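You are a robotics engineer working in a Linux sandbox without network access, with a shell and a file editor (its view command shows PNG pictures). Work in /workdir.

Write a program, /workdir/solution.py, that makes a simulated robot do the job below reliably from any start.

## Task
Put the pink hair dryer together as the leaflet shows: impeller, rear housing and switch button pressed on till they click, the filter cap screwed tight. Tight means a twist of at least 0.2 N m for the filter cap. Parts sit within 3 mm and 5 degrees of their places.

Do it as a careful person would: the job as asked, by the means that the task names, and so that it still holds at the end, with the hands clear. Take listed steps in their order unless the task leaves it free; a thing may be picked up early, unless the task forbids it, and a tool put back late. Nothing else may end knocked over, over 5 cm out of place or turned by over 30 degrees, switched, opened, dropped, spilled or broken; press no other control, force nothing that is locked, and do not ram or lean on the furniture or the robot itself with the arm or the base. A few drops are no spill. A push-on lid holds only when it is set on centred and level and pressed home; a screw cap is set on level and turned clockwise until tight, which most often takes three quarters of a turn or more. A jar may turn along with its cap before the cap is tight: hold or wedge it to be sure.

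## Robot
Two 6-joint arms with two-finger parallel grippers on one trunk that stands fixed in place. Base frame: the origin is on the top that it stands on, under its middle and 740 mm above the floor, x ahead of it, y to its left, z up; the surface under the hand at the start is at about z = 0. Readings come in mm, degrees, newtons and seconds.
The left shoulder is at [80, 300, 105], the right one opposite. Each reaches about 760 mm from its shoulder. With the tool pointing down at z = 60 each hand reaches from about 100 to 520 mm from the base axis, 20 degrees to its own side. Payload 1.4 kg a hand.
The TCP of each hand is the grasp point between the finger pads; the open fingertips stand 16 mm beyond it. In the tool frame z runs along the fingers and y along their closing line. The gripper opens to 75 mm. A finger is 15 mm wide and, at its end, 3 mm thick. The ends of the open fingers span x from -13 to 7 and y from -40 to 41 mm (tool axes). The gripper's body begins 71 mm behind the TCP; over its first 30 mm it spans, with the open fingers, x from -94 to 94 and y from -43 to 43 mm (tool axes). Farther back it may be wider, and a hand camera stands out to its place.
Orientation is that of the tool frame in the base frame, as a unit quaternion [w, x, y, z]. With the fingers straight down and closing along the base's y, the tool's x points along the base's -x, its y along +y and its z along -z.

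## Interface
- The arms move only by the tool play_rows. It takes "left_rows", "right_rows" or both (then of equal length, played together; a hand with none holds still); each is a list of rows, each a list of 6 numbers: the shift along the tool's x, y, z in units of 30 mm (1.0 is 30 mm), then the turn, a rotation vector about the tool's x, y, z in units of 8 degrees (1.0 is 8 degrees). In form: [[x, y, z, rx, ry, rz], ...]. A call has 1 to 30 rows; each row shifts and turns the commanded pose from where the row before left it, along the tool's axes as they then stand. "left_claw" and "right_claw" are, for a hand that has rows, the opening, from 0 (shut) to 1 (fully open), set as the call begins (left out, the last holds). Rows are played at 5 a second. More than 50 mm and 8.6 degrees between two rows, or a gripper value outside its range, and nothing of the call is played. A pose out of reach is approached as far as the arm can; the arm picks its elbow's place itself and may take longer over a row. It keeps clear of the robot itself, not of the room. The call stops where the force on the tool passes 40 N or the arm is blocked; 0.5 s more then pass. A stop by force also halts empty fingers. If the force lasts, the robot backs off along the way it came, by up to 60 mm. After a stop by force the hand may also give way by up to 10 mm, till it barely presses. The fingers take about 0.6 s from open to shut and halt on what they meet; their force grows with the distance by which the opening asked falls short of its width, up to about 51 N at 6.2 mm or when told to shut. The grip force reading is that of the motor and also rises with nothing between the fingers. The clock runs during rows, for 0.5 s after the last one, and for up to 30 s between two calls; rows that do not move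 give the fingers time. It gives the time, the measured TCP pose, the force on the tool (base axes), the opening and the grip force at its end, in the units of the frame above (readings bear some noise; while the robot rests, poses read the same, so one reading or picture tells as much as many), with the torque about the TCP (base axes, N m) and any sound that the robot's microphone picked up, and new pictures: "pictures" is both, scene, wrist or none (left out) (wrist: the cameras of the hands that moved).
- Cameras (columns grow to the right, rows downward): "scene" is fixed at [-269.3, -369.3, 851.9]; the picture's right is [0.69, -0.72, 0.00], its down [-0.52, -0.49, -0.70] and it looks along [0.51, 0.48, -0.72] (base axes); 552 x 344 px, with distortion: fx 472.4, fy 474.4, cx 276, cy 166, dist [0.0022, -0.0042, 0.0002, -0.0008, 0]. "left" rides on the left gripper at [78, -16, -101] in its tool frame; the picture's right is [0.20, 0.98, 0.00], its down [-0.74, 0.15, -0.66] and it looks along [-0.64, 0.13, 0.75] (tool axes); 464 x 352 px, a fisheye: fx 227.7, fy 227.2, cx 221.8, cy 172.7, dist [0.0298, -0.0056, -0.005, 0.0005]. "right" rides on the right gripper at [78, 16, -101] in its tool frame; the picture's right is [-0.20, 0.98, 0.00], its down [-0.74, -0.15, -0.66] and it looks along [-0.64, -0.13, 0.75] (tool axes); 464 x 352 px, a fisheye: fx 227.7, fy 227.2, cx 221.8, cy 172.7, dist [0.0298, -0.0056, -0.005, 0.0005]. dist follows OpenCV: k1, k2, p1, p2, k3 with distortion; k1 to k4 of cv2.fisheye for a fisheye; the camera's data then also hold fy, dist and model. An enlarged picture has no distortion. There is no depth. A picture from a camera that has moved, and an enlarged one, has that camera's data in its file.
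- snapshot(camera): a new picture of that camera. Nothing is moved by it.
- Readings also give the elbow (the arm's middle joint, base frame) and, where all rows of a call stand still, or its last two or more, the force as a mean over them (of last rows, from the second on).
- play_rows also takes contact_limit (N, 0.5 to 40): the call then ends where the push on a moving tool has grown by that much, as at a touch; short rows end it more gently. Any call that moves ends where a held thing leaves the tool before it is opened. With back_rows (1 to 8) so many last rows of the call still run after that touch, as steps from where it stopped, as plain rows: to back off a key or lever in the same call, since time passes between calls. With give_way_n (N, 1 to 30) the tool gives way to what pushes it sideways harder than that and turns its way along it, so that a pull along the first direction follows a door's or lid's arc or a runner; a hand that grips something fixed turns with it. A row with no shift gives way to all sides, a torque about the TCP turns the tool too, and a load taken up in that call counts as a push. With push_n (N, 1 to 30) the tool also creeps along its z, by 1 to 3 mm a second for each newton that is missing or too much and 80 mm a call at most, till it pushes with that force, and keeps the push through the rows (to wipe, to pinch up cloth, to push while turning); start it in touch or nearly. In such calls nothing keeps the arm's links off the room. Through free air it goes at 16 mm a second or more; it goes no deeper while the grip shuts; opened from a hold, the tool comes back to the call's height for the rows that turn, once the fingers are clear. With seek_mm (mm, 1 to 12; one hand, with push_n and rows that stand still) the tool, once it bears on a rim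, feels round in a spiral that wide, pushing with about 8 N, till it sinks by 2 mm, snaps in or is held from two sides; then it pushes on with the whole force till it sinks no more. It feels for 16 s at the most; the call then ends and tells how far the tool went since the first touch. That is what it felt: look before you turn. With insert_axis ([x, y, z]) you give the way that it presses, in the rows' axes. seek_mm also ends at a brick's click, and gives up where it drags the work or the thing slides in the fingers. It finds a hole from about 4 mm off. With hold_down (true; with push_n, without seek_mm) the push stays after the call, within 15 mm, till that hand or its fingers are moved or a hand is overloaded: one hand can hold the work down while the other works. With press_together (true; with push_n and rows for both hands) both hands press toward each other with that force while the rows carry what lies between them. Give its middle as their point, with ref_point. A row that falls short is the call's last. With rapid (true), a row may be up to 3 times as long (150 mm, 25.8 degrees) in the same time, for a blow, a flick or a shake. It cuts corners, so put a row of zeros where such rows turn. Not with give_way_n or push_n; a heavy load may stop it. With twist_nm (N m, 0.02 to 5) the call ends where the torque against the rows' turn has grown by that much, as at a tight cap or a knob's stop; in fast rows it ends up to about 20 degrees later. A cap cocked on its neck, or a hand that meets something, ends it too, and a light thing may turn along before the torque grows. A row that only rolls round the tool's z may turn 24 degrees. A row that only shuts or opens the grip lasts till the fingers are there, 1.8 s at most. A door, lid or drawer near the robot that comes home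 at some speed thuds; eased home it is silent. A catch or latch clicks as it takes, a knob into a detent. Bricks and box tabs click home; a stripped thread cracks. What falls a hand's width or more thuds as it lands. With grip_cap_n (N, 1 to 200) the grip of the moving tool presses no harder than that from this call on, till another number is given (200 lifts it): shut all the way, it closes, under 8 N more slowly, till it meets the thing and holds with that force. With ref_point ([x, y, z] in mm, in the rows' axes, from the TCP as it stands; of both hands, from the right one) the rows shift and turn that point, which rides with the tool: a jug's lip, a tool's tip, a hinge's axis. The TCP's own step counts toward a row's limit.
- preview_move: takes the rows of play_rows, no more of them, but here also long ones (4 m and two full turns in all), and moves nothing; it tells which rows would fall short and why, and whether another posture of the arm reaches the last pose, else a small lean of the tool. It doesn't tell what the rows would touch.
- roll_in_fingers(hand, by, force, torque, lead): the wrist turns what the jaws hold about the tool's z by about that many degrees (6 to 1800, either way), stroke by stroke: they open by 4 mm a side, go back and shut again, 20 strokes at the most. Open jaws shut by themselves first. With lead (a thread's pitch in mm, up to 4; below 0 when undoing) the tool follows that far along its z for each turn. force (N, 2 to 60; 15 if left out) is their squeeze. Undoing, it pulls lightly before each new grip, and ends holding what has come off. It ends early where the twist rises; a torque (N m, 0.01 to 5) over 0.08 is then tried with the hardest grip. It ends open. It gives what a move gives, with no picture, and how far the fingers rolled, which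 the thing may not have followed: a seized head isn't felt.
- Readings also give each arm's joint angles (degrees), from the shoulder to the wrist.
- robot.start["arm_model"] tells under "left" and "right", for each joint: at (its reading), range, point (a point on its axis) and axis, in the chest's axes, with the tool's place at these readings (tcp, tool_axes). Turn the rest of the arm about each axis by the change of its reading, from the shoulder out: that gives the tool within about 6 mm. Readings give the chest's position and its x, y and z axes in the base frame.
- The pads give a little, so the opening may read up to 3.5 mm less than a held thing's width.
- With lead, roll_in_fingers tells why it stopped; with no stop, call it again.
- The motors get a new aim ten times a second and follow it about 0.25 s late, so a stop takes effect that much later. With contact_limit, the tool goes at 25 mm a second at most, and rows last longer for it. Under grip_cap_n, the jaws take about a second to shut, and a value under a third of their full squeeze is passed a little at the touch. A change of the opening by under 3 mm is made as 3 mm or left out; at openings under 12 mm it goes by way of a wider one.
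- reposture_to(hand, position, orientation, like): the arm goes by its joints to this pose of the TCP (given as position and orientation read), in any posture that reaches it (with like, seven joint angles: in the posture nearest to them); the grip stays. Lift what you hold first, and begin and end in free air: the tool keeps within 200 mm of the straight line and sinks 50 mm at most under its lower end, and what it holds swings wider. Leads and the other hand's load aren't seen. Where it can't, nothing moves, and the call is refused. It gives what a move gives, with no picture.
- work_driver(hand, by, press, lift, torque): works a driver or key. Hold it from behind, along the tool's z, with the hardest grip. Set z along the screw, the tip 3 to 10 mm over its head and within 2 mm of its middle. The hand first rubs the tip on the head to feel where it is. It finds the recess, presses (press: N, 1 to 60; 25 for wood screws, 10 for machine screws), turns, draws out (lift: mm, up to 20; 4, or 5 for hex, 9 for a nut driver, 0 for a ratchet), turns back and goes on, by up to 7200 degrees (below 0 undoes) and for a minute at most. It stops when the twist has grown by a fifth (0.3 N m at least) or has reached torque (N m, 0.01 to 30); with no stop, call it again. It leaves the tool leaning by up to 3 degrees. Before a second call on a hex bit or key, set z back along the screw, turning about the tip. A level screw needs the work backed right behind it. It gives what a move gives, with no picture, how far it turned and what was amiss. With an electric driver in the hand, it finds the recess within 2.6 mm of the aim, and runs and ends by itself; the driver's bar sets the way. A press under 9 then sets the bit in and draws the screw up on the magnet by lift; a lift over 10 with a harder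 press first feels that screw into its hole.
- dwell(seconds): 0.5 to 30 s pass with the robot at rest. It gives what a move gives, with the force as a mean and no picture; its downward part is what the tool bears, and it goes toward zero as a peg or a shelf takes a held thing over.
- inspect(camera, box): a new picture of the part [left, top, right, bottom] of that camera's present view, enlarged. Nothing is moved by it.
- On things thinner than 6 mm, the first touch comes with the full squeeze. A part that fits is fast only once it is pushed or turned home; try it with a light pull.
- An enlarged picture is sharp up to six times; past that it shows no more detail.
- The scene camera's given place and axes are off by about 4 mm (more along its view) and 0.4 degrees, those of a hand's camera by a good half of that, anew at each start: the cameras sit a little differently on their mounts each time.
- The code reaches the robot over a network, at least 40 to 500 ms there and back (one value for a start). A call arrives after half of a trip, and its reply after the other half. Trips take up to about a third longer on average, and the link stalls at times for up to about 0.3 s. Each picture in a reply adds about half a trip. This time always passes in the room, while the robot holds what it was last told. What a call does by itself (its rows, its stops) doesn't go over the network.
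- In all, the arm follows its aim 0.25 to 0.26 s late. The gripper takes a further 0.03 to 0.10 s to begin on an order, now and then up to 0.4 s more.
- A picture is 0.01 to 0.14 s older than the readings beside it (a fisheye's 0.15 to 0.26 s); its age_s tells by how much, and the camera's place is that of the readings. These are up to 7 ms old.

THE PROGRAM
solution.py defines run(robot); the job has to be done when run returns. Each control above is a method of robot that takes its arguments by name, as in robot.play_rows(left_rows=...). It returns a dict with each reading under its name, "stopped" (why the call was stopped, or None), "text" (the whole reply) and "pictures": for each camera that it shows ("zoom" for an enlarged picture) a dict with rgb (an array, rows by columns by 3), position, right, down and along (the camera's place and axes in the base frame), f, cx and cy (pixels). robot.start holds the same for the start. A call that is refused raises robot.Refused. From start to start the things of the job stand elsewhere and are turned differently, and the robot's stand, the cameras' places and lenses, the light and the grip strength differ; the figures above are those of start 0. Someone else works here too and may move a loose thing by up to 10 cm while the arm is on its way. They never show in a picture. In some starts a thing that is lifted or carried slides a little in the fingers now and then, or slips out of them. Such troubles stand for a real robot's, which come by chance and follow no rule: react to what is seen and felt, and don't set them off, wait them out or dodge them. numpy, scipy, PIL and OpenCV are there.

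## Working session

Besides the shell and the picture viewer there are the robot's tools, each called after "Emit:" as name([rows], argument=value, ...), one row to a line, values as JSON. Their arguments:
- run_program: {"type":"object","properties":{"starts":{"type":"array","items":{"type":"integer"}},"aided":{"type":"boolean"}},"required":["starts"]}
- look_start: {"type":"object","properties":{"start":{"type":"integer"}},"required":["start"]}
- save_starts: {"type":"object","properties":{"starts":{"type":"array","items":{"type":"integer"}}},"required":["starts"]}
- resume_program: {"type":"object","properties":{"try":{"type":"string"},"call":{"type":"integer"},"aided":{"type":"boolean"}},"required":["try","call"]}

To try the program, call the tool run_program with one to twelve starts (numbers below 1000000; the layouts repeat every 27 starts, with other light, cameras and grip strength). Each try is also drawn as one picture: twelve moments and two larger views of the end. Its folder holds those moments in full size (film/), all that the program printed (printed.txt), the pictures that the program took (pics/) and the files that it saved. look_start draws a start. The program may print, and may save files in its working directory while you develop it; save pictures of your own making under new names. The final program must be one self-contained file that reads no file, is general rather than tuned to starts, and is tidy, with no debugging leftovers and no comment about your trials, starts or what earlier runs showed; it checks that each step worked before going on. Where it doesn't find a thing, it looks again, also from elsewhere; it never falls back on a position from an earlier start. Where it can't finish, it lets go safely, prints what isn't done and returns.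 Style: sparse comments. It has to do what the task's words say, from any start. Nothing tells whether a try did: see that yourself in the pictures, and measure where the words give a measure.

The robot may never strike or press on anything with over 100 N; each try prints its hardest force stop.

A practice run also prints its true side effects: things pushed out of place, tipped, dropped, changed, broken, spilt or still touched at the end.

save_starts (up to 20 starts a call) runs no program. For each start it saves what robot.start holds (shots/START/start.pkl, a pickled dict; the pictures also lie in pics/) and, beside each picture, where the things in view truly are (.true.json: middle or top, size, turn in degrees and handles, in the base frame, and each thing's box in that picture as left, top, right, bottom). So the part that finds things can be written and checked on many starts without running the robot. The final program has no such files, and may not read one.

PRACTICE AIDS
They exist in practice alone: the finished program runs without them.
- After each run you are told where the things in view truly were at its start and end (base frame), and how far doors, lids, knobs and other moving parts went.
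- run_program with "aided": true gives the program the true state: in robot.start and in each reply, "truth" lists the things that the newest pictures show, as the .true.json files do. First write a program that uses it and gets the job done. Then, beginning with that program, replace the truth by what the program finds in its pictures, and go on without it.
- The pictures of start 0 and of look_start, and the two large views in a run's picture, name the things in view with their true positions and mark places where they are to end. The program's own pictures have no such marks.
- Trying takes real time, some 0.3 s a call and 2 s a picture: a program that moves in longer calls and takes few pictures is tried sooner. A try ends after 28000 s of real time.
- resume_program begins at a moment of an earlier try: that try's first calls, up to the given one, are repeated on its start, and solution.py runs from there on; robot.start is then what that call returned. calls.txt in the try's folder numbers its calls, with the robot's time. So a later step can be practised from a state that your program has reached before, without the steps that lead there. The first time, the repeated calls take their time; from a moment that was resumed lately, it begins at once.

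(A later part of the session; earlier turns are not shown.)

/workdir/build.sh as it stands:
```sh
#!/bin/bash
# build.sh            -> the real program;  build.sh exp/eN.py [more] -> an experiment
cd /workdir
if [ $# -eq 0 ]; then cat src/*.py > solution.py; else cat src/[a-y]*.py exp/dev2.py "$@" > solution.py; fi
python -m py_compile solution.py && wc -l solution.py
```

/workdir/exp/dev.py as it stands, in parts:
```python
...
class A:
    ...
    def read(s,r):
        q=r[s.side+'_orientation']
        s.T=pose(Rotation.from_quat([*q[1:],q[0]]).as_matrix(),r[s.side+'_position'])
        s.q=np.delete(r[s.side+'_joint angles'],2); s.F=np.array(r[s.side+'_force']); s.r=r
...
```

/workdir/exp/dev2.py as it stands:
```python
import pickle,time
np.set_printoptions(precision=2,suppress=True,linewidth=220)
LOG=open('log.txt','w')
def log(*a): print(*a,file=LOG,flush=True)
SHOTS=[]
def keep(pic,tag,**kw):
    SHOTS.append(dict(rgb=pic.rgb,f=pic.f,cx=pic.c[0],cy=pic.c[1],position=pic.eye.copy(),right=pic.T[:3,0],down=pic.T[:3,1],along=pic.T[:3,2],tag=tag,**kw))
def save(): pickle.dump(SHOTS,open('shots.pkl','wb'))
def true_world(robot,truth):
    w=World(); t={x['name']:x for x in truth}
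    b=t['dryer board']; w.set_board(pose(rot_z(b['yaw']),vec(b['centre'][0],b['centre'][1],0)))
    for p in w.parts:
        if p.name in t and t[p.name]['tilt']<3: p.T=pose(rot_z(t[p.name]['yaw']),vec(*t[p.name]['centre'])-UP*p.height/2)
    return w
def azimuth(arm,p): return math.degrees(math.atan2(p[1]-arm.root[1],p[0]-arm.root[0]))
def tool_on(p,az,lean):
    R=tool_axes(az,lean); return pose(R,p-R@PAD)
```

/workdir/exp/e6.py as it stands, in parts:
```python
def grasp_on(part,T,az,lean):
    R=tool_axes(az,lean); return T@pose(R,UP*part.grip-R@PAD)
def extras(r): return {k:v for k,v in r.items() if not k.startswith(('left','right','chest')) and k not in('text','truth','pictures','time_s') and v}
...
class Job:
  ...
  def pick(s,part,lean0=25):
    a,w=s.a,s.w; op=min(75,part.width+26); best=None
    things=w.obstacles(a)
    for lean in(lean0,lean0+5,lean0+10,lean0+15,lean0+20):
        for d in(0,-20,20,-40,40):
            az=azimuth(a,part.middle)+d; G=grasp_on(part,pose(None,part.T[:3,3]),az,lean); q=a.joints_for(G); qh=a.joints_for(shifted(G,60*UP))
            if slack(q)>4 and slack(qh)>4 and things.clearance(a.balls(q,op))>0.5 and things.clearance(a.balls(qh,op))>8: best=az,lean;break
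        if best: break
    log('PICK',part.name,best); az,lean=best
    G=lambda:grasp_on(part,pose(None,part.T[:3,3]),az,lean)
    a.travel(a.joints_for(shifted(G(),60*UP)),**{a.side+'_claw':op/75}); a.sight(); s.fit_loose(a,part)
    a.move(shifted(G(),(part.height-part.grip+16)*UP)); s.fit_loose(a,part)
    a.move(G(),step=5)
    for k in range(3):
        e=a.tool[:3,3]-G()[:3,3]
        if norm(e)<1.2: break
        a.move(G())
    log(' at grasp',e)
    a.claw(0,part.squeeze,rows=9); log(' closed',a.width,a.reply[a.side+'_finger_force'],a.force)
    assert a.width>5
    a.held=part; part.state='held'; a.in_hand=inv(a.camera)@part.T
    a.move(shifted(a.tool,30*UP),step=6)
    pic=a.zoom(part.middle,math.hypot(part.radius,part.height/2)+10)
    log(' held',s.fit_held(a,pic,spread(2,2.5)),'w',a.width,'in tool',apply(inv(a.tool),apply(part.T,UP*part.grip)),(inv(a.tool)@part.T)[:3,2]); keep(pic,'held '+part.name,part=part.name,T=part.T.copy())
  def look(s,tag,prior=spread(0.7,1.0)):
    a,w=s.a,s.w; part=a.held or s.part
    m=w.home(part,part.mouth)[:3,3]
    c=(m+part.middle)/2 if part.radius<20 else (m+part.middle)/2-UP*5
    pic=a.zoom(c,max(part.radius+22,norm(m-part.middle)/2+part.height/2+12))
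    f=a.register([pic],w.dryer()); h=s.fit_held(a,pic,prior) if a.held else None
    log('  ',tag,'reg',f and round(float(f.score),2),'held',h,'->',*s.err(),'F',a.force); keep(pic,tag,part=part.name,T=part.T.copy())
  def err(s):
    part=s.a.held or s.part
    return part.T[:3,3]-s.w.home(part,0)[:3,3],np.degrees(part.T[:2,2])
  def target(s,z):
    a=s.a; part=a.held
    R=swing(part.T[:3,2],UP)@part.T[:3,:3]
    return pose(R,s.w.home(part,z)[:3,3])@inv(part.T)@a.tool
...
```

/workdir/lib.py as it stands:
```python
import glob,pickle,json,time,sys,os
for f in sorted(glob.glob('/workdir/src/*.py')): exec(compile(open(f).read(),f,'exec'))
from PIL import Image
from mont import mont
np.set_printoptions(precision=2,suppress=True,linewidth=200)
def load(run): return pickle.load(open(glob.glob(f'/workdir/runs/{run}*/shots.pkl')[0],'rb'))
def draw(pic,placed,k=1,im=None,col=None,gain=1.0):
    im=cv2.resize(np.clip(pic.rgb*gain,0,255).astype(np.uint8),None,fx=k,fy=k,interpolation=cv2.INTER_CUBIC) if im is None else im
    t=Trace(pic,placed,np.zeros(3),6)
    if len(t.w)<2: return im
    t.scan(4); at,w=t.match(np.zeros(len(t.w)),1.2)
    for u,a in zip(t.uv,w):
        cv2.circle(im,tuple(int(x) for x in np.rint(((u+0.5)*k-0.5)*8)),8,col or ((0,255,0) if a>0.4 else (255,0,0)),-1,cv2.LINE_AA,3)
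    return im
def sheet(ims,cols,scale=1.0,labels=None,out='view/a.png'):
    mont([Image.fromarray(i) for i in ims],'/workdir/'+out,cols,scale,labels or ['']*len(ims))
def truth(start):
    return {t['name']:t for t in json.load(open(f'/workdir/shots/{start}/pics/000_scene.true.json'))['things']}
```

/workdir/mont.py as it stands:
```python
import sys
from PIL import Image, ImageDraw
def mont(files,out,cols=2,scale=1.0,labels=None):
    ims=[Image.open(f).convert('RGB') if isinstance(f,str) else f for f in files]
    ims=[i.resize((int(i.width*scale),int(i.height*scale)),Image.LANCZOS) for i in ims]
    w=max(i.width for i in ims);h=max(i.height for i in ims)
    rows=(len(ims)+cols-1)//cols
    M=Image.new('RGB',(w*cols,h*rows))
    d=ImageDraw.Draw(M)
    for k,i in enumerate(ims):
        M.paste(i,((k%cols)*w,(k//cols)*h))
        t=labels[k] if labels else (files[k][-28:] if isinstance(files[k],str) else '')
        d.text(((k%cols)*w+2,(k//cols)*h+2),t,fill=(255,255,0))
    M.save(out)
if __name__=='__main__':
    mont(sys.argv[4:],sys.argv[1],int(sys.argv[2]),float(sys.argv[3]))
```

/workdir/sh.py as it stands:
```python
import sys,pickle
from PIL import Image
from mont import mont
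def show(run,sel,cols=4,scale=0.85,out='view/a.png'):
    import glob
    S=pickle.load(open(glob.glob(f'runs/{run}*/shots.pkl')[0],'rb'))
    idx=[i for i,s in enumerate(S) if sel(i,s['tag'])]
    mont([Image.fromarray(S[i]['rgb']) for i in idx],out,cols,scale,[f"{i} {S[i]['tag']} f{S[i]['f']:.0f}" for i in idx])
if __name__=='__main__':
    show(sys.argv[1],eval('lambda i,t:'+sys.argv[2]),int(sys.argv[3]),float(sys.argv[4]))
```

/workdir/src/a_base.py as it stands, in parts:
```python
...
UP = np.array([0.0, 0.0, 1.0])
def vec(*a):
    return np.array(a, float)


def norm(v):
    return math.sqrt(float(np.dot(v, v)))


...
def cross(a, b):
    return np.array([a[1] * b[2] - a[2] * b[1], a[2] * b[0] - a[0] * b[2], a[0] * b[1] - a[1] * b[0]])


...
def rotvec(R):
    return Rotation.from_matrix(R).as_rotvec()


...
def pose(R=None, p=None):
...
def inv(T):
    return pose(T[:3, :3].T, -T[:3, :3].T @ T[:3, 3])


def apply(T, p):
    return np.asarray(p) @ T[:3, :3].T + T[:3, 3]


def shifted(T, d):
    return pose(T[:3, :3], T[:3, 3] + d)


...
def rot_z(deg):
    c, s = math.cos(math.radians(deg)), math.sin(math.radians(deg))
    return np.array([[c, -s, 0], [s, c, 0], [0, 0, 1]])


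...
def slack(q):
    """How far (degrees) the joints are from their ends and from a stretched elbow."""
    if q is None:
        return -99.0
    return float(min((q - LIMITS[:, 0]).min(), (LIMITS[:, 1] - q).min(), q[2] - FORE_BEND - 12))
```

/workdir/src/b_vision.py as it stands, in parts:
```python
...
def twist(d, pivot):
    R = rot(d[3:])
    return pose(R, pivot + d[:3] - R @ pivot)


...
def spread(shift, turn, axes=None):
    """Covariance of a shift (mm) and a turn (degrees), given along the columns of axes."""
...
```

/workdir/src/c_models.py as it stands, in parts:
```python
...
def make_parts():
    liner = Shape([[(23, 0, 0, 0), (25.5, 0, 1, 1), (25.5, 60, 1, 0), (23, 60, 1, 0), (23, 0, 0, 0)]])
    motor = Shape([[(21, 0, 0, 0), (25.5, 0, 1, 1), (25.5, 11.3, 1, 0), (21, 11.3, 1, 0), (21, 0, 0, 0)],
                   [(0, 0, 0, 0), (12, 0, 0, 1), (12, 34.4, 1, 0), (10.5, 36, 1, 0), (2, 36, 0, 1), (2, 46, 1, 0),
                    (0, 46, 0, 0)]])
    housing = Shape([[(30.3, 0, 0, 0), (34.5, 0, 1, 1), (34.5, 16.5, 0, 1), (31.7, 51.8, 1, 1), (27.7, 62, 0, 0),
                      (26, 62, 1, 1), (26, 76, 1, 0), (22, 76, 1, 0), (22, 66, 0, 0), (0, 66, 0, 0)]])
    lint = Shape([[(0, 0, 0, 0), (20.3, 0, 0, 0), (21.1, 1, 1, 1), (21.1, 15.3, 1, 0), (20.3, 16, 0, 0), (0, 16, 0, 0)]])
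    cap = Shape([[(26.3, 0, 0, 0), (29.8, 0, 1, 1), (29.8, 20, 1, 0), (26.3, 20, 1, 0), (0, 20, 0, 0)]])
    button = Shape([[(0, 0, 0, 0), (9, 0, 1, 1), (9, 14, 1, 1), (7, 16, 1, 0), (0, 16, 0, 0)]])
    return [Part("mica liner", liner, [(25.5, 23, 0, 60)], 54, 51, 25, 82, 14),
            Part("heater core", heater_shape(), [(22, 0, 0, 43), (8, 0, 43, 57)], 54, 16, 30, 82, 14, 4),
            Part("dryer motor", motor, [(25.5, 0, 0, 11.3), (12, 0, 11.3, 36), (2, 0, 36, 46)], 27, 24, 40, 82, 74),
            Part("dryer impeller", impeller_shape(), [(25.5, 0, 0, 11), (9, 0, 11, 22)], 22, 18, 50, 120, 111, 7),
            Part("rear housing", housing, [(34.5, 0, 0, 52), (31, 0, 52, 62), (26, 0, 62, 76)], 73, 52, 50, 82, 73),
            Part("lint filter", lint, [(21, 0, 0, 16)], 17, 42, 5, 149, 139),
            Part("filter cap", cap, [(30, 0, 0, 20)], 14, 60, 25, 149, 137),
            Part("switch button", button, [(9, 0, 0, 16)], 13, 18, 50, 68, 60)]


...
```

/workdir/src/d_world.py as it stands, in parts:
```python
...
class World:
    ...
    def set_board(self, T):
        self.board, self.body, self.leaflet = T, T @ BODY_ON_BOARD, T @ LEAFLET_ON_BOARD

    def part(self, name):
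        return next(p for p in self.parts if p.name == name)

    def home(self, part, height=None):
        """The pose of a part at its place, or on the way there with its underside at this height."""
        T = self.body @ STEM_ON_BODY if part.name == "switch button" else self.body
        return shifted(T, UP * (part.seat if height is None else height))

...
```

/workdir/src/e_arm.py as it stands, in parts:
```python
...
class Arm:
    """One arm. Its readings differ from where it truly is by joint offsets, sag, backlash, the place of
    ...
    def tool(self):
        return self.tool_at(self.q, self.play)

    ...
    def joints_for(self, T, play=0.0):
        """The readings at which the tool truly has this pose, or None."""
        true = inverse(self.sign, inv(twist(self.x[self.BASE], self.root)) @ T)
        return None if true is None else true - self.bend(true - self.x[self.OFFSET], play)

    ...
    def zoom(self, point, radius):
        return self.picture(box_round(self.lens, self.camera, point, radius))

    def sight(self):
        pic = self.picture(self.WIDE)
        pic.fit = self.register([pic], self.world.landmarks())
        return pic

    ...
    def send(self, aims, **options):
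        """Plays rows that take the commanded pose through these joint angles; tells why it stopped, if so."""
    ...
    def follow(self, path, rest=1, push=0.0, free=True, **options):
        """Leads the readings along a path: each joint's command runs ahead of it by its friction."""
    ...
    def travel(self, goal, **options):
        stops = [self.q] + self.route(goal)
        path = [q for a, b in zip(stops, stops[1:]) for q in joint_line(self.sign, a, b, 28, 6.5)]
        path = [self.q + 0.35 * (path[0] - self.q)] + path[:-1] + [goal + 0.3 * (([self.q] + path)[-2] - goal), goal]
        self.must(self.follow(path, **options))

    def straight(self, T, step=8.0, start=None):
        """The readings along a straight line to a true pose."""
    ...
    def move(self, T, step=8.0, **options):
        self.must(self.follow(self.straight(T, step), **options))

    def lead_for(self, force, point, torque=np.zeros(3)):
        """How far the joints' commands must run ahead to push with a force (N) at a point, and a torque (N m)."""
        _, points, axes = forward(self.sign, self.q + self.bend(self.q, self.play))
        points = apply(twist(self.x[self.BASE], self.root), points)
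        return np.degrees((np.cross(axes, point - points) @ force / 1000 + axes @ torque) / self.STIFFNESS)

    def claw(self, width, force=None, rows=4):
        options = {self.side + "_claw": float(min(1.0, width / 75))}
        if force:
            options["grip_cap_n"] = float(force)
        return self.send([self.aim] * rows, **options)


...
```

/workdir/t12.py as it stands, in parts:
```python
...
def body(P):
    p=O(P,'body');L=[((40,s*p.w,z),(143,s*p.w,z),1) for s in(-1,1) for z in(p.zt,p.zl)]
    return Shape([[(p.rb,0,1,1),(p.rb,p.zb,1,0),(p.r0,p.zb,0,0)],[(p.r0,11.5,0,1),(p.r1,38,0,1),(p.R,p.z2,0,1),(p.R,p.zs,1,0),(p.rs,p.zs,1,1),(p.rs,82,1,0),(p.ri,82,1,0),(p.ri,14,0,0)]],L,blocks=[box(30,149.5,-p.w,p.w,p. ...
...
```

```bash
cd /workdir && cut -c1-200 runs/009_start12/log.txt | sed 's/array//g; s/  */ /g'
```

```text
PICK mica liner (51.036036516668446, 25)
 loose 0.79 [-0.3 -0.73 0.92 0.66 -0.87 0. ]
 loose 0.79 [-1.69 -0.28 0.6 0.04 0.16 0.09]
 at grasp [ 0.42 -0.45 -0.94]
 closed 50.2 20.9 [ 0.55 -0.35 -0.55]
 held (0.67, 235, ([ 2.16, -0.5 , 0.83, 0.35, -0.08, 0.01])) w 50.2 in tool [-4.07 -0.71 9.1 ] [-0.39 0. -0.92]
INSERT mica liner 0 24.535956169490383
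 hover reg 0.71 held (0.74, 149, ([ 0.69, 0.41, -1.75, 0.19, -0.04, -0.01])) -> [ 1.25 2.81 102.62] [ 1. -0.07] F [2.5 2.8 1.7]
 near reg 0.66 held (0.74, 178, ([-0.12, -0.03, 0.1 , 0.06, 0. , -0. ])) -> [-0.27 -0.43 84.92] [ 0.07 -0.18] F [2.8 1. 1.9]
 aligned 0 reg 0.66 held (0.74, 178, ([-0.01, -0. , 0.01, 0.02, -0.01, -0. ])) -> [-0.26 -0.41 84.91] [ 0.07 -0.2 ] F [2.8 1. 1.9]
 down [-0.91 -0.94 82.07] [-0.31 -0.42] [1.6 0.84 4.74] {}
 down reg 0.67 held (0.72, 185, ([-0.01, -0.01, 0. , -0.08, 0.15, -0. ])) -> [-1.15 -1.02 81.94] [-0.14 -0.36] F [1.6 0.84 4.74]
 back reg 0.63 held (0.72, 176, ([ 0.09, 0.02, -0.02, 0.06, -0.01, -0. ])) -> [-1.66 -3.26 84.4 ] [0.16 0.26] F [-2. -3.1 -2. ]
 down [ 0.2 -1.58 80.43] [-0.25 -0.05] [-0.18 0.01 9.08] {}
 down reg 0.59 held (0.66, 182, ([-0.06, -0.04, 0.08, -2.05, 2.47, -0. ])) -> [-2. -3.25 81.34] [2.13 1.85] F [-0.18 0.01 9.08]
 back reg 0.65 held (0.73, 164, ([-0.02, -0. , 0.01, -0.29, 0.17, -0. ])) -> [-0.41 -0.34 84.96] [0.16 0.16] F [1.4 1.2 1.7]
 down [ 0.25 0.4 76.44] [0.12 0.09] [2.33 1. 1.09] {}
 down reg 0.62 held (0.71, 149, ([-0.34, -0.21, 0.15, -0.06, 0.25, -0. ])) -> [-0.24 -0.1 76.59] [0.42 0.19] F [2.33 1. 1.09]
 deep [-1.09 -0.31 42.47] [-0.11 -0.08] [2.87 1.1 0.99] {}
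 deep reg 0.69 held (0.69, 168, ([-0.1 , 0. , 0.04, -0.02, -0. , -0. ])) -> [-0.14 -0.2 42.16] [-0.02 0. ] F [2.87 1.1 0.99]
 ('TRUE', ([-1.47, -0.52, 42. ]), 0)
 open {} ('TRUE', ([-1.47, -0.52, 12. ]), 0)
 left {} ('TRUE', ([-1.47, -0.52, 12. ]), 0)
PICK heater core (72.32389130134653, 25)
 loose 0.82 [-0.76 -0.82 0.3 -0.11 0.04 0.05]
 loose 0.77 [-0.75 0.82 0.62 0.23 0.1 -0.39]
 at grasp [ 0.17 -0.22 -0.06]
 closed 15.0 26.8 [ 0.93 -0.11 1.46]
 held (0.63, 99, ([ 2.46, 0.01, 0.69, 0.7 , -0.41, 3.07])) w 15.0 in tool [-2. -1.12 8.27] [-0.41 -0.01 -0.91]
INSERT heater core 0 27.307505964234217
 hover reg 0.6 held (0.68, 67, ([ 0.37, 0.06, -0.22, -0.04, 0.02, -0.28])) -> [ 2.21 2.16 103.84] [-0.46 -0.27] F [-2.7 -1. -2.2]
 near reg 0.66 held (0.67, 85, ([-0.01, 0.07, 0. , -0.14, 0.18, 0.22])) -> [-2.58 -1.55 83.28] [0.67 0.54] F [1.6 1.6 1.6]
 aligned 5 reg 0.66 held (0.67, 82, ([ 0.12, 0.03, -0.12, -0.16, 0.28, -0.06])) -> [-1.2 0.36 85.21] [0.43 0.08] F [-0.8 0.3 -1.6]
 down [-1.12 -0.26 74.52] [0.28 0.14] [2.29 1.94 1.33] {}
 down reg 0.71 held (0.65, 88, ([-0.03, 0.01, 0.06, 0.09, -0.06, 0.01])) -> [-0.98 -0.01 74.39] [0.2 0.06] F [2.29 1.94 1.33]
 deep [-0.07 -0.14 25.29] [0.07 0.1 ] [-0.16 0.06 1.05] {}
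 deep reg 0.6 held (0.52, 41, ([ 1.02, -0.86, 0.59, -0.18, 0.45, -0.1 ])) -> [-0.18 -1.37 25.94] [0.67 0.33] F [-0.16 0.06 1.05]
 ('TRUE', ([-1.47, -0.52, 25.5 ]), 0)
 open {} ('TRUE', ([-1.47, -0.52, 12.5 ]), 0)
 left {} ('TRUE', ([-1.47, -0.52, 12.5 ]), 0)
PICK dryer motor (72.07208023799276, 25)
 loose 0.77 [ 0.02 1.48 1.04 0.65 -0.34 -0. ]
 loose 0.76 [-0.34 -0.1 0.07 -0.05 -0.07 -0.04]
 at grasp [-0.87 0.65 0.48]
 closed 23.1 32.4 [-0.2 0.59 0.86]
 held (0.6, 269, ([ 0.76, 1.76, 0.53, 0.25, -0.05, 0. ])) w 23.1 in tool [-2.46 -1.16 10.36] [-0.41 0.01 -0.91]
INSERT dryer motor 0 33.17846006605119
 hover reg 0.62 held (0.65, 218, ([ 0.2 , 0.03, -0.15, 0.07, 0.13, 0. ])) -> [ 0.3 4.25 100.71] [-0.02 -0.36] F [1.8 2.1 1.7]
 near reg 0.6 held (0.63, 266, ([-0.17, -0.05, 0.16, -0.09, -0.02, 0. ])) -> [-2.78 -2.65 82.78] [0.52 0.15] F [2.7 0.9 1.1]
 aligned 1 reg 0.65 held (0.63, 253, ([ 0.02, -0.02, -0.04, 0.16, 0.08, 0. ])) -> [ 0.14 -0.3 86.67] [-0.05 -0.47] F [-1.4 -2. -1.7]
 down [-0.37 -0.49 80.49] [-0.19 -0.1 ] [ 0.26 -0.7 7.85] {}
 down reg 0.57 held (0.6, 260, ([ 0.28, 0.09, -0.13, -2.46, 3.04, 0. ])) -> [-1.48 -1.39 80.75] [2.9 2.28] F [ 0.26 -0.7 7.85]
 back reg 0.62 held (0.62, 262, ([-0.2 , 0.03, 0.09, -0.28, 0.45, 0. ])) -> [-2.43 -0.14 83.42] [1.03 0.48] F [3. 1.8 0.8]
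 down [-1.85 -0.07 82.31] [-0.64 -0.61] [0.14 1.44 5.07] {}
 down reg 0.66 held (0.61, 262, ([ 0.07, -0.01, -0.03, 0.02, 0.14, 0. ])) -> [-2.22 0.02 82.8 ] [-0.5 -0.72] F [0.14 1.44 5.07]
 back reg 0.64 held (0.62, 262, ([ 0.07, 0.06, -0.02, -0. , 0.03, 0. ])) -> [-2.11 -0.43 83.04] [0.41 0.08] F [-3.1 -0.3 -2.6]
 down [ 2.29 1.56 75.32] [-0.39 -0.22] [0.38 0.2 1.02] {}
 down reg 0.67 held (0.61, 213, ([ 0.11, -0.01, -0.03, -1.37, 2.36, -0. ])) -> [ 1.24 0.68 75.57] [1.92 1.17] F [0.38 0.2 1.02]
 deep [ 1.57 0.89 73.06] [-0.29 -0.11] [3.24 0.98 0.67] {}
 deep reg 0.68 held (0.61, 206, ([-0.13, -0.05, 0.05, -0.05, 0.07, 0. ])) -> [ 0.96 0.74 72.75] [-0.13 -0.07] F [3.24 0.98 0.67]
 ('TRUE', ([-1.47, -0.52, 72. ]), 0)
 open {} ('TRUE', ([-1.47, -0.52, 72. ]), 0)
 left {} ('TRUE', ([-1.47, -0.52, 72. ]), 0)
PICK dryer impeller (57.385985122926535, 25)
 loose 0.45 [ 0.79 -0.65 0.54 -0.81 0.25 0.64]
 loose 0.46 [-0.5 0.33 0.57 0.01 0.55 -0.53]
 at grasp [0.05 0.57 0.67]
 closed 17.0 53.9 [ 0.52 -0.32 1.6 ]
 held (0.43, 122, ([ 1.42, -1.36, 0.9 , 0.15, 0.61, 0.03])) w 17.0 in tool [-0.82 -0.86 9.25] [-0.45 -0.01 -0.89]
INSERT dryer impeller 0 28.477176241906932
 hover reg 0.61 held (0.56, 94, ([ 0.39, 0.14, -0.26, 0.11, -0.12, -0.25])) -> [ 0.5 1.63 143.92] [-0.2 -0.44] F [1.9 1.6 1.4]
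 near reg 0.59 held (0.53, 94, ([ 0.09, 0.04, -0.05, 0.06, 0.01, 0.04])) -> [ -1.13 0.44 123.58] [ 0.37 -0.25] F [2.8 1.8 2. ]
 aligned 5 reg 0.6 held (0.53, 94, ([ 0.02, -0.03, -0.07, 0.02, 0. , 0.05])) -> [ -0.59 0.36 122.37] [ 0.19 -0.03] F [-0.5 0.1 -0.5]
 down [ -0.15 -0.05 113.09] [-0.13 -0.08] [2.13 1.57 1.58] {}
 down reg 0.54 held (0.57, 94, ([ 0.02, 0.06, -0.01, -0.18, 0.28, -0.06])) -> [ -1.09 -0.04 112.94] [0.2 0.03] F [2.13 1.57 1.58]
 ('TRUE', ([ -0.47, 1.48, 111. ]), 2)
 press 5 [1.33 1.17 5.5 ] [-0.05 -0.04 0.51 -0.16 -0.13 -0.09] 16.8 {} ('TRUE', ([ -1.47, 1.48, 110. ]), 2)
 press 10 [0.91 0.68 9.09] [-0.05 0.01 0.65 -0.16 -0.13 -0.09] 16.8 {} ('TRUE', ([ -1.47, 1.48, 109. ]), 2)
 press 15 [ 1.13 1.58 14.92] [-0.05 -0.04 0.93 0.06 -0.23 -0.09] 16.8 {} ('TRUE', ([ -1.47, 0.48, 109. ]), 2)
 press 20 [ 1.01 1.38 18.77] [ 0.04 -0.01 1.43 0.03 -0.22 -0.09] 16.8 {} ('TRUE', ([ -1.47, 0.48, 109. ]), 2)
 press 25 [ 1.92 1.04 22.52] [ 0.01 0.61 1.68 -0.03 -0.41 -0.1 ] 16.8 {'heard': 'snap'} ('TRUE', ([ -1.47, 1.48, 108. ]), 2)
 press 30 [ 2.86 1.54 27.12] [ 0.04 0.71 1.7 -0. -0.42 -0.09] 16.8 {} ('TRUE', ([ -1.47, 1.48, 108. ]), 1)
 open {} ('TRUE', ([ -0.47, 1.48, 108. ]), 0)
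 left {} ('TRUE', ([ -0.47, 1.48, 108. ]), 0)
PICK rear housing (26.095424157388344, 25)
 loose 0.75 [ 2.06 -0.07 -1.45 0.17 -0.17 0. ]
 loose 0.73 [-0.99 -1.28 0.09 -0.23 0.5 0.04]
 at grasp [ 0.11 0.41 -1.43]
 closed 51.0 54.2 [ 0.64 0.66 -0.17]
 held (0.73, 255, ([-0.26, 0.83, 0.64, 0.15, -0.1 , 0. ])) w 51.0 in tool [-1.84 -0.25 10.14] [-0.43 -0. -0.91]
INSERT rear housing 0 10.662639098828834
 hover reg 0.58 held (0.75, 168, ([ 0.24, 0.06, -0.2 , -0.12, 0.03, 0. ])) -> [ 1.36 0.74 152.93] [0.04 0.23] F [-0.1 -0.8 0.4]
 top reg 0.62 held (0.76, 179, ([-0.08, 0. , 0.09, -0.02, -0.03, 0. ])) -> [ -0.53 -0.59 138.29] [-0.19 0.09] F [2.6 1.9 3. ]
 near reg 0.59 held (0.7, 219, ([-0. , -0.04, -0.01, 0.11, 0.05, -0. ])) -> [-0.88 -0.59 87.37] [-0.2 -0.1] F [2.2 2.6 0.8]
 aligned 5 reg 0.59 held (0.68, 217, ([-0.03, -0.04, 0.02, 0.01, -0.01, -0. ])) -> [ 0.75 -0.02 86.32] [-0.09 0.07] F [1.7 1.5 0.7]
 down [ 0.62 0.03 76.08] [-0.4 -0.21] [2.22 1.86 1.39] {}
 down reg 0.59 held (0.7, 209, ([-0.02, 0.06, -0.02, -0.04, -0.05, -0. ])) -> [ 0.67 0.23 76.16] [-0.44 -0.13] F [2.22 1.86 1.39]
 ('TRUE', ([-1.47, -0.52, 77. ]), 1)
 press 5 [2.4 1.78 5.19] [-0.01 -0.01 0.82 -0.48 -0.09 0.1 ] 51.0 {} ('TRUE', ([-1.47, -0.52, 74. ]), 1)
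 press 10 [1.71 1.54 8.14] [ 0. 0. 0.96 -0.44 -0.1 0.1 ] 51.0 {} ('TRUE', ([-1.47, -0.52, 73. ]), 1)
 press 15 [ 1.58 1.26 12.53] [ 0.06 0.08 1.12 -0.16 -0.18 0.09] 51.0 {} ('TRUE', ([-1.47, -0.52, 73. ]), 1)
 press 20 [ 2.37 1.28 18.07] [ 0.04 0.08 1.51 -0.28 -0.27 0.09] 51.0 {'heard': 'snap'} ('TRUE', ([-2.47, -0.52, 72. ]), 1)
 press 25 [ 2.92 1.38 21.85] [ 0.09 0.62 1.8 -0.25 -0.3 0.1 ] 51.0 {} ('TRUE', ([-2.47, -0.52, 72. ]), 1)
 press 30 [ 2.85 1.62 25.54] [ 0.08 0.81 1.85 -0.16 -0.39 0.1 ] 51.0 {} ('TRUE', ([-2.47, -0.52, 72. ]), 1)
 open {} ('TRUE', ([-0.47, -0.52, 72. ]), 0)
 left {} ('TRUE', ([-0.47, -0.52, 72. ]), 0)
PICK lint filter (13.475288027769404, 25)
 loose 0.91 [ 0.75 -0.05 -0.05 -0.09 -0.09 0. ]
 loose 0.07 [ 1.69 0.22 0.17 -0.1 -0.06 -0. ]
TROUBLE moved
PICK lint filter (19.39364618978429, 25)
 loose 0.91 [ 1.74 0.36 -0.51 -0.09 -0.04 -0. ]
 loose 0.88 [-2.22 -0.89 -0.87 -0.07 -0.06 0. ]
 at grasp [0.64 1.92 0.37]
 closed 41.7 3.9 [-0.15 0.22 0.15]
 held (0.74, 121, ([ 1.26, -1.71, 0.23, 0.12, -0.47, -0. ])) w 41.7 in tool [-4.47 -1.04 10.06] [-0.41 0.01 -0.91]
INSERT lint filter 0 19.432171730292467
 hover reg 0.67 held (0.78, 98, ([ 0.1 , 0.06, -0.14, -0.16, 0.07, -0. ])) -> [ -0.81 0.28 175.81] [-0.36 -0.3 ] F [2.6 0.9 2.3]
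 near reg 0.64 held (0.81, 97, ([-0.17, -0.1 , 0.02, -0.11, 0.32, 0. ])) -> [ -1.36 -0.03 154.72] [ 0.04 -0.16] F [1.3 0.7 1.9]
 aligned 5 reg 0.63 held (0.8, 96, ([-0.05, -0.02, 0.03, -0.01, 0.06, -0. ])) -> [ -0.96 -0.57 153.77] [0.11 0.2 ] F [-0.6 0.1 -2.5]
 down [ 0.39 0.18 142.28] [-0.36 -0.14] [2.11 1.88 1.83] {}
 down reg 0.62 held (0.72, 57, ([-0.07, -0.09, 0.04, -0.03, 0.02, -0. ])) -> [ 0.27 0.28 142.51] [-0.44 -0.1 ] F [2.11 1.88 1.83]
 ('TRUE', ([ -0.47, 0.48, 141. ]), 1)
 open {} ('TRUE', ([ -0.47, -0.52, 137. ]), 0)
 left {} ('TRUE', ([ -0.47, -0.52, 137. ]), 0)
PICK switch button (53.63200672176761, 25)
 loose 0.77 [ 0.31 0.48 0.62 -0.13 0.34 0. ]
 loose 0.73 [-0.35 0.6 0.9 -0.03 -0.03 0.01]
 at grasp [-0.17 -1.27 -1.22]
 closed 16.7 53.7 [ 0.93 0.02 -0.04]
 held (0.83, 128, ([ 0.84, 0.45, 1.06, 0.26, 0.1 , -0. ])) w 16.7 in tool [ 0.27 -0.87 10.02] [-0.44 -0.01 -0.9 ]
INSERT switch button 20 39.003902649216464
 hover reg 0.39 held (0.87, 76, ([ 0.39, 0.22, -0.29, -0.14, 0.06, -0. ])) -> [ 0.77 3.1 93.5 ] [-0.69 -0.21] F [-0.7 1.8 1. ]
 near reg 0.39 held (0.89, 89, ([-0.16, -0.08, 0.12, -0.04, -0.03, 0. ])) -> [-1.89 1.91 70.68] [0.32 0.34] F [-0.2 1.1 1.9]
 aligned 5 reg 0.36 held (0.91, 91, ([-0.17, -0.07, 0.15, -0.06, -0.06, 0. ])) -> [-0.83 -0.28 70.63] [-0.01 0.21] F [-1.7 -2.2 -1.7]
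 down [ 0.23 0.63 62.08] [-0.06 0.13] [-0.14 -0.02 2.23] {}
 down reg 0.36 held (0.78, 89, ([-0.13, -0.09, 0.06, -0.08, 0.11, -0. ])) -> [-0.3 -0.23 62.24] [0.08 0.33] F [-0.14 -0.02 2.23]
 ('TRUE', ([-0.92, 0.29, 61. ]), 1)
 press 5 [-0.26 -0.19 8.6 ] [-0.04 0.09 0.1 0. -0.03 0.01] 16.7 {} ('TRUE', ([-0.92, 1.29, 61. ]), 1)
 press 10 [ 0.28 -0.37 15.78] [-0.05 -0. 0.42 -0.18 -0.02 0.01] 16.7 {} ('TRUE', ([-0.92, 1.29, 61. ]), 1)
 press 15 [-0.99 -1.44 19.13] [ 0.04 0.15 0.5 -0.03 -0.02 0. ] 16.7 {} ('TRUE', ([-0.92, 1.29, 61. ]), 1)
 press 20 [ 0.61 -0.23 23.82] [-0.06 0.79 1.02 0.12 0.08 0.01] 16.7 {'heard': 'snap'} ('TRUE', ([-0.92, 0.29, 60. ]), 1)
 press 25 [ 1.04 -0.3 27.27] [-0.05 0.93 1.07 0.14 0.08 0.01] 16.7 {} ('TRUE', ([-0.92, 0.29, 60. ]), 1)
 press 30 [-1.23 -0.64 31.79] [-0.04 1.01 1.17 0.16 0.07 0.01] 16.7 {} ('TRUE', ([-0.92, 0.29, 60. ]), 1)
 open {} ('TRUE', ([-0.92, 1.29, 60. ]), 0)
 left {} ('TRUE', ([-0.92, 1.29, 60. ]), 0)
```

```bash
cd /workdir
python sh.py 009 "t.startswith(('aligned','done','H aligned')) " 6 0.55
```

```text
(no output)
```

View /workdir/view/a.png

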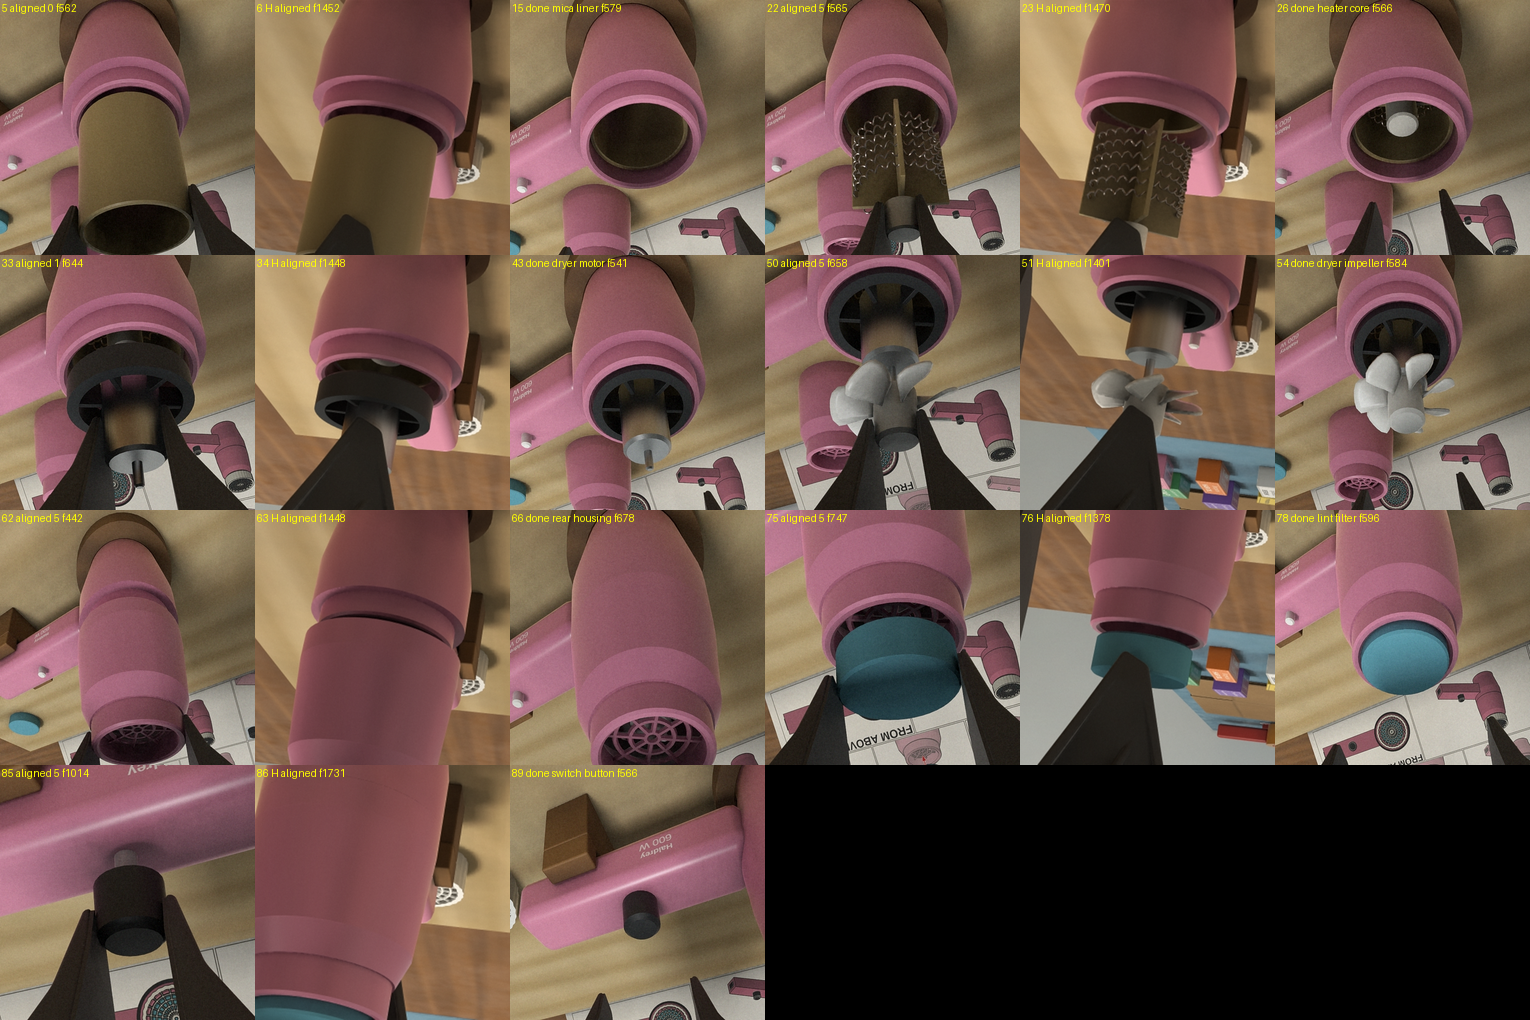

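```bash
cd /workdir && python - <<'E'
s=open('src/c_models.py').read()
for a,b in (("25, 82, 14)","25, 82, 12)"),("30, 82, 14, 4)","30, 82, 12, 4)"),("40, 82, 74)","40, 82, 72)"),("50, 120, 111, 7)","50, 118, 108, 7)"),("50, 82, 73)","50, 82, 72)"),("5, 149, 139)","5, 148, 137)"),("25, 149, 137)","25, 148, 136)")):
    assert a in s; s=s.replace(a,b)
open('src/c_models.py','w').write(s)
E
cat > exp/e7.py <<'E'
def run(robot):
    try: Cap(robot).main()
    finally: save()
class Cap(Job):
  def __init__(s,robot):
    s.robot=robot
    st=dict(robot.start); pics={}
    for c in('left','right','scene'):
        r=robot.snapshot(camera=c); pics[c]=r['pictures'][c]
    st['pictures']=pics; robot.start=st
    s.w=w=true_world(robot,r['truth'])
    arms=[Arm(robot,x,w) for x in('left','right')]
    arms.sort(key=lambda a:norm(a.root-w.body[:3,3])); s.a,s.o=arms
    for p in w.parts:
        if p.name!='filter cap': p.T=w.home(p); p.state='home'
  def tr(s,part):
    r=s.robot.snapshot(camera=s.a.side)
    return [(t['name'][:6],t['centre'],t['yaw'],t['tilt']) for t in r['truth'] if t['name'] in('filter cap','rear housing','dryer body')]
  def tw(s):
    a=s.a; r=a.reply; c=s.w.body[:3,3]
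    return round(r[a.side+'_wrist_torque'][2]+cross(a.tool[:3,3]-c,np.array(r[a.side+'_force']))[2]/1000,2)
  def main(s):
    a,w=s.a,s.w; part=s.part=w.part('filter cap'); c=w.body[:3,3]
    a.sight()
    for d,l in((30,30),(-30,35)):
        a.travel(a.joints_for(tool_on(c+UP*220,azimuth(a,c)+d,l))); a.sight()
    for k in range(3):
        try: s.pick(part,25); break
        except Trouble as e: log('TROUBLE',e)
    T=s.target(175); az=math.degrees(math.atan2(-T[1,0],-T[0,0]))
    spin=lambda T,d:twist(np.r_[0,0,0,0,0,math.radians(d)],c)@T
    log('slack',[(d,round(slack(a.joints_for(spin(shifted(T,-36*UP),azimuth(a,c)+d-az))))) for d in range(-90,91,15)])
    a.travel(a.joints_for(spin(T,azimuth(a,c)+40-az))); a.sight(); s.look('hover',spread(1.5,2))
    a.move(s.target(155),step=4); s.look('near')
    a.move(s.target(151),step=2)
    for k in range(6):
        e,t=s.err()
        if norm(e[:2])<0.6 and norm(t)<0.8: break
        a.move(s.target(151))
    s.look('aligned')
    for z in(146,142,138,134):
        a.follow(a.straight(s.target(z),step=2),free=False,rest=2); log('down',z,*s.err(),a.force,extras(a.reply),s.tr(part))
    s.look('down')
    total=0
    for stroke in range(8):
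        T0=a.tool; z=T0[2,3]; n=4 if stroke==0 else 5
        for k in range(n):
            path=[a.joints_for(spin(T0,-20*k-4*(i+1)),a.way) for i in range(5)]
            a.follow(path,free=False,push=a.lead_for(-3*UP,part.T[:3,3]),rest=2)
            lag=np.degrees(rotvec(a.tool[:3,:3]@spin(T0,-20*k-20)[:3,:3].T))
            log('turn',stroke,k,'twist',s.tw(),'lag',lag,'F',a.force,'w',a.width,a.reply[a.side+'_finger_force'],'dz',round(a.tool[2,3]-z,1),extras(a.reply),s.tr(part))
            if abs(s.tw())>0.6: break
        s.look('turned')
        tight=abs(s.tw())>0.6
        a.send([a.q+0]*3); held=a.in_hand; a.held=None
        a.claw(75,rows=5); log('open',s.tr(part))
        if tight: break
        T=a.tool; az=math.degrees(math.atan2(-T[1,0],-T[0,0])); d=azimuth(a,c)+50-az
        a.follow([a.joints_for(spin(T,d*(i+1)/16)) for i in range(16)]); a.sight()
        a.move(grasp_on(part,pose(None,part.T[:3,3]*[0,0,1]+c*[1,1,0]),azimuth(a,c)+50,25))
        a.claw(0,25,rows=9); a.held=part; part.T=pose(None,part.T[:3,3]*[0,0,1]+c*[1,1,0]); a.in_hand=inv(a.camera)@part.T; log('regrip',a.width,a.force,s.tr(part))
    a.move(shifted(a.tool,40*UP)); keep(a.zoom(c+UP*140,55),'done'); log(s.tr(part))
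E
./build.sh exp/e6.py exp/e7.py
```

```text
1155 solution.py
```

Emit:
resume_program(try="009_start12", call=320, aided=true)

```text
start 12: the program crashed; ended at 514 s after 8 calls; force stops 0; side effects: none; picture: runs/010_start12/film.png
truly, at the start (base frame, mm): mica liner middle [356.0, 66.0, 44.0], turned -142.0 degrees; heater core middle [147.0, -27.0, 43.0], turned 57.0 degrees; dryer motor middle [170.0, 40.0, 37.0], turned 142.0 degrees; lint filter middle [590.0, -173.0, 22.0], turned -29.0 degrees; dryer impeller middle [259.0, 11.0, 25.0], turned -165.0 degrees; rear housing middle [501.0, -84.0, 52.0], turned -39.0 degrees; filter cap middle [494.0, -233.0, 24.0], turned 63.0 degrees; switch button middle [236.0, -61.0, 22.0], turned -71.0 degrees; dryer body middle [388.0, -140.0, 55.0], turned -39.0 degrees; dryer board middle [384.0, -118.0, 30.0], turned -39.0 degrees; dryer leaflet middle [551.0, 88.0, 133.0], turned -39.0 degrees
truly, at the end (base frame, mm): lint filter middle [343.0, -105.0, 159.0], turned -13.0 degrees; rear housing middle [343.0, -105.0, 124.0], turned -30.0 degrees; filter cap middle [494.0, -233.0, 24.0], turned 63.0 degrees; switch button middle [409.0, -157.0, 82.0], turned -81.0 degrees; dryer body middle [388.0, -140.0, 55.0], turned -38.0 degrees; dryer board middle [384.0, -118.0, 30.0], turned -39.0 degrees; dryer leaflet middle [551.0, 88.0, 133.0], turned -39.0 degrees
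Traceback (most recent call last):
  File "solution.py", line 1095, in run
    try: Cap(robot).main()
         ~~~~~~~~~~~~~~~^^
  File "solution.py", line 1121, in main
    try: s.pick(part,25); break
         ~~~~~~^^^^^^^^^
  File "solution.py", line 1014, in pick
    log('PICK',part.name,best); az,lean=best
                                ^^^^^^^
TypeError: cannot unpack non-iterable NoneType object
```

```bash
cd /workdir && python - <<'E'
from lib import *
tr=truth(12); w=World(); b=tr['dryer board']; w.set_board(pose(rot_z(b['yaw']),vec(*b['centre'][:2],0)))
print(apply(inv(w.body),tr['filter cap']['centre']))
E
sed -i 's/for d in(0,-20,20,-40,40):/for d in(0,-20,20,-40,40,-60,60,-80,80,-100,100):/' exp/e6.py; ./build.sh exp/e6.py exp/e7.py
```

```text
[197.86  -5.15  10.  ]
1155 solution.py
```

Emit:
resume_program(try="009_start12", call=320, aided=true)

```text
start 12: the program ran to its end; ended at 819 s after 188 calls; force stops 0; side effects: hd body tipped; picture: runs/011_start12/film.png
truly, at the start (base frame, mm): mica liner middle [356.0, 66.0, 44.0], turned -142.0 degrees; heater core middle [147.0, -27.0, 43.0], turned 57.0 degrees; dryer motor middle [170.0, 40.0, 37.0], turned 142.0 degrees; lint filter middle [590.0, -173.0, 22.0], turned -29.0 degrees; dryer impeller middle [259.0, 11.0, 25.0], turned -165.0 degrees; rear housing middle [501.0, -84.0, 52.0], turned -39.0 degrees; filter cap middle [494.0, -233.0, 24.0], turned 63.0 degrees; switch button middle [236.0, -61.0, 22.0], turned -71.0 degrees; dryer body middle [388.0, -140.0, 55.0], turned -39.0 degrees; dryer board middle [384.0, -118.0, 30.0], turned -39.0 degrees; dryer leaflet middle [551.0, 88.0, 133.0], turned -39.0 degrees
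truly, at the end (base frame, mm): rear housing middle [258.0, -227.0, 48.0], turned 156.0 degrees; filter cap middle [243.0, -261.0, 49.0], turned 155.0 degrees; switch button middle [353.0, -224.0, 38.0], turned -24.0 degrees; dryer body middle [339.0, -188.0, 41.0], turned -24.0 degrees; dryer board middle [384.0, -118.0, 30.0], turned -39.0 degrees; dryer leaflet middle [551.0, 88.0, 133.0], turned -39.0 degrees
```

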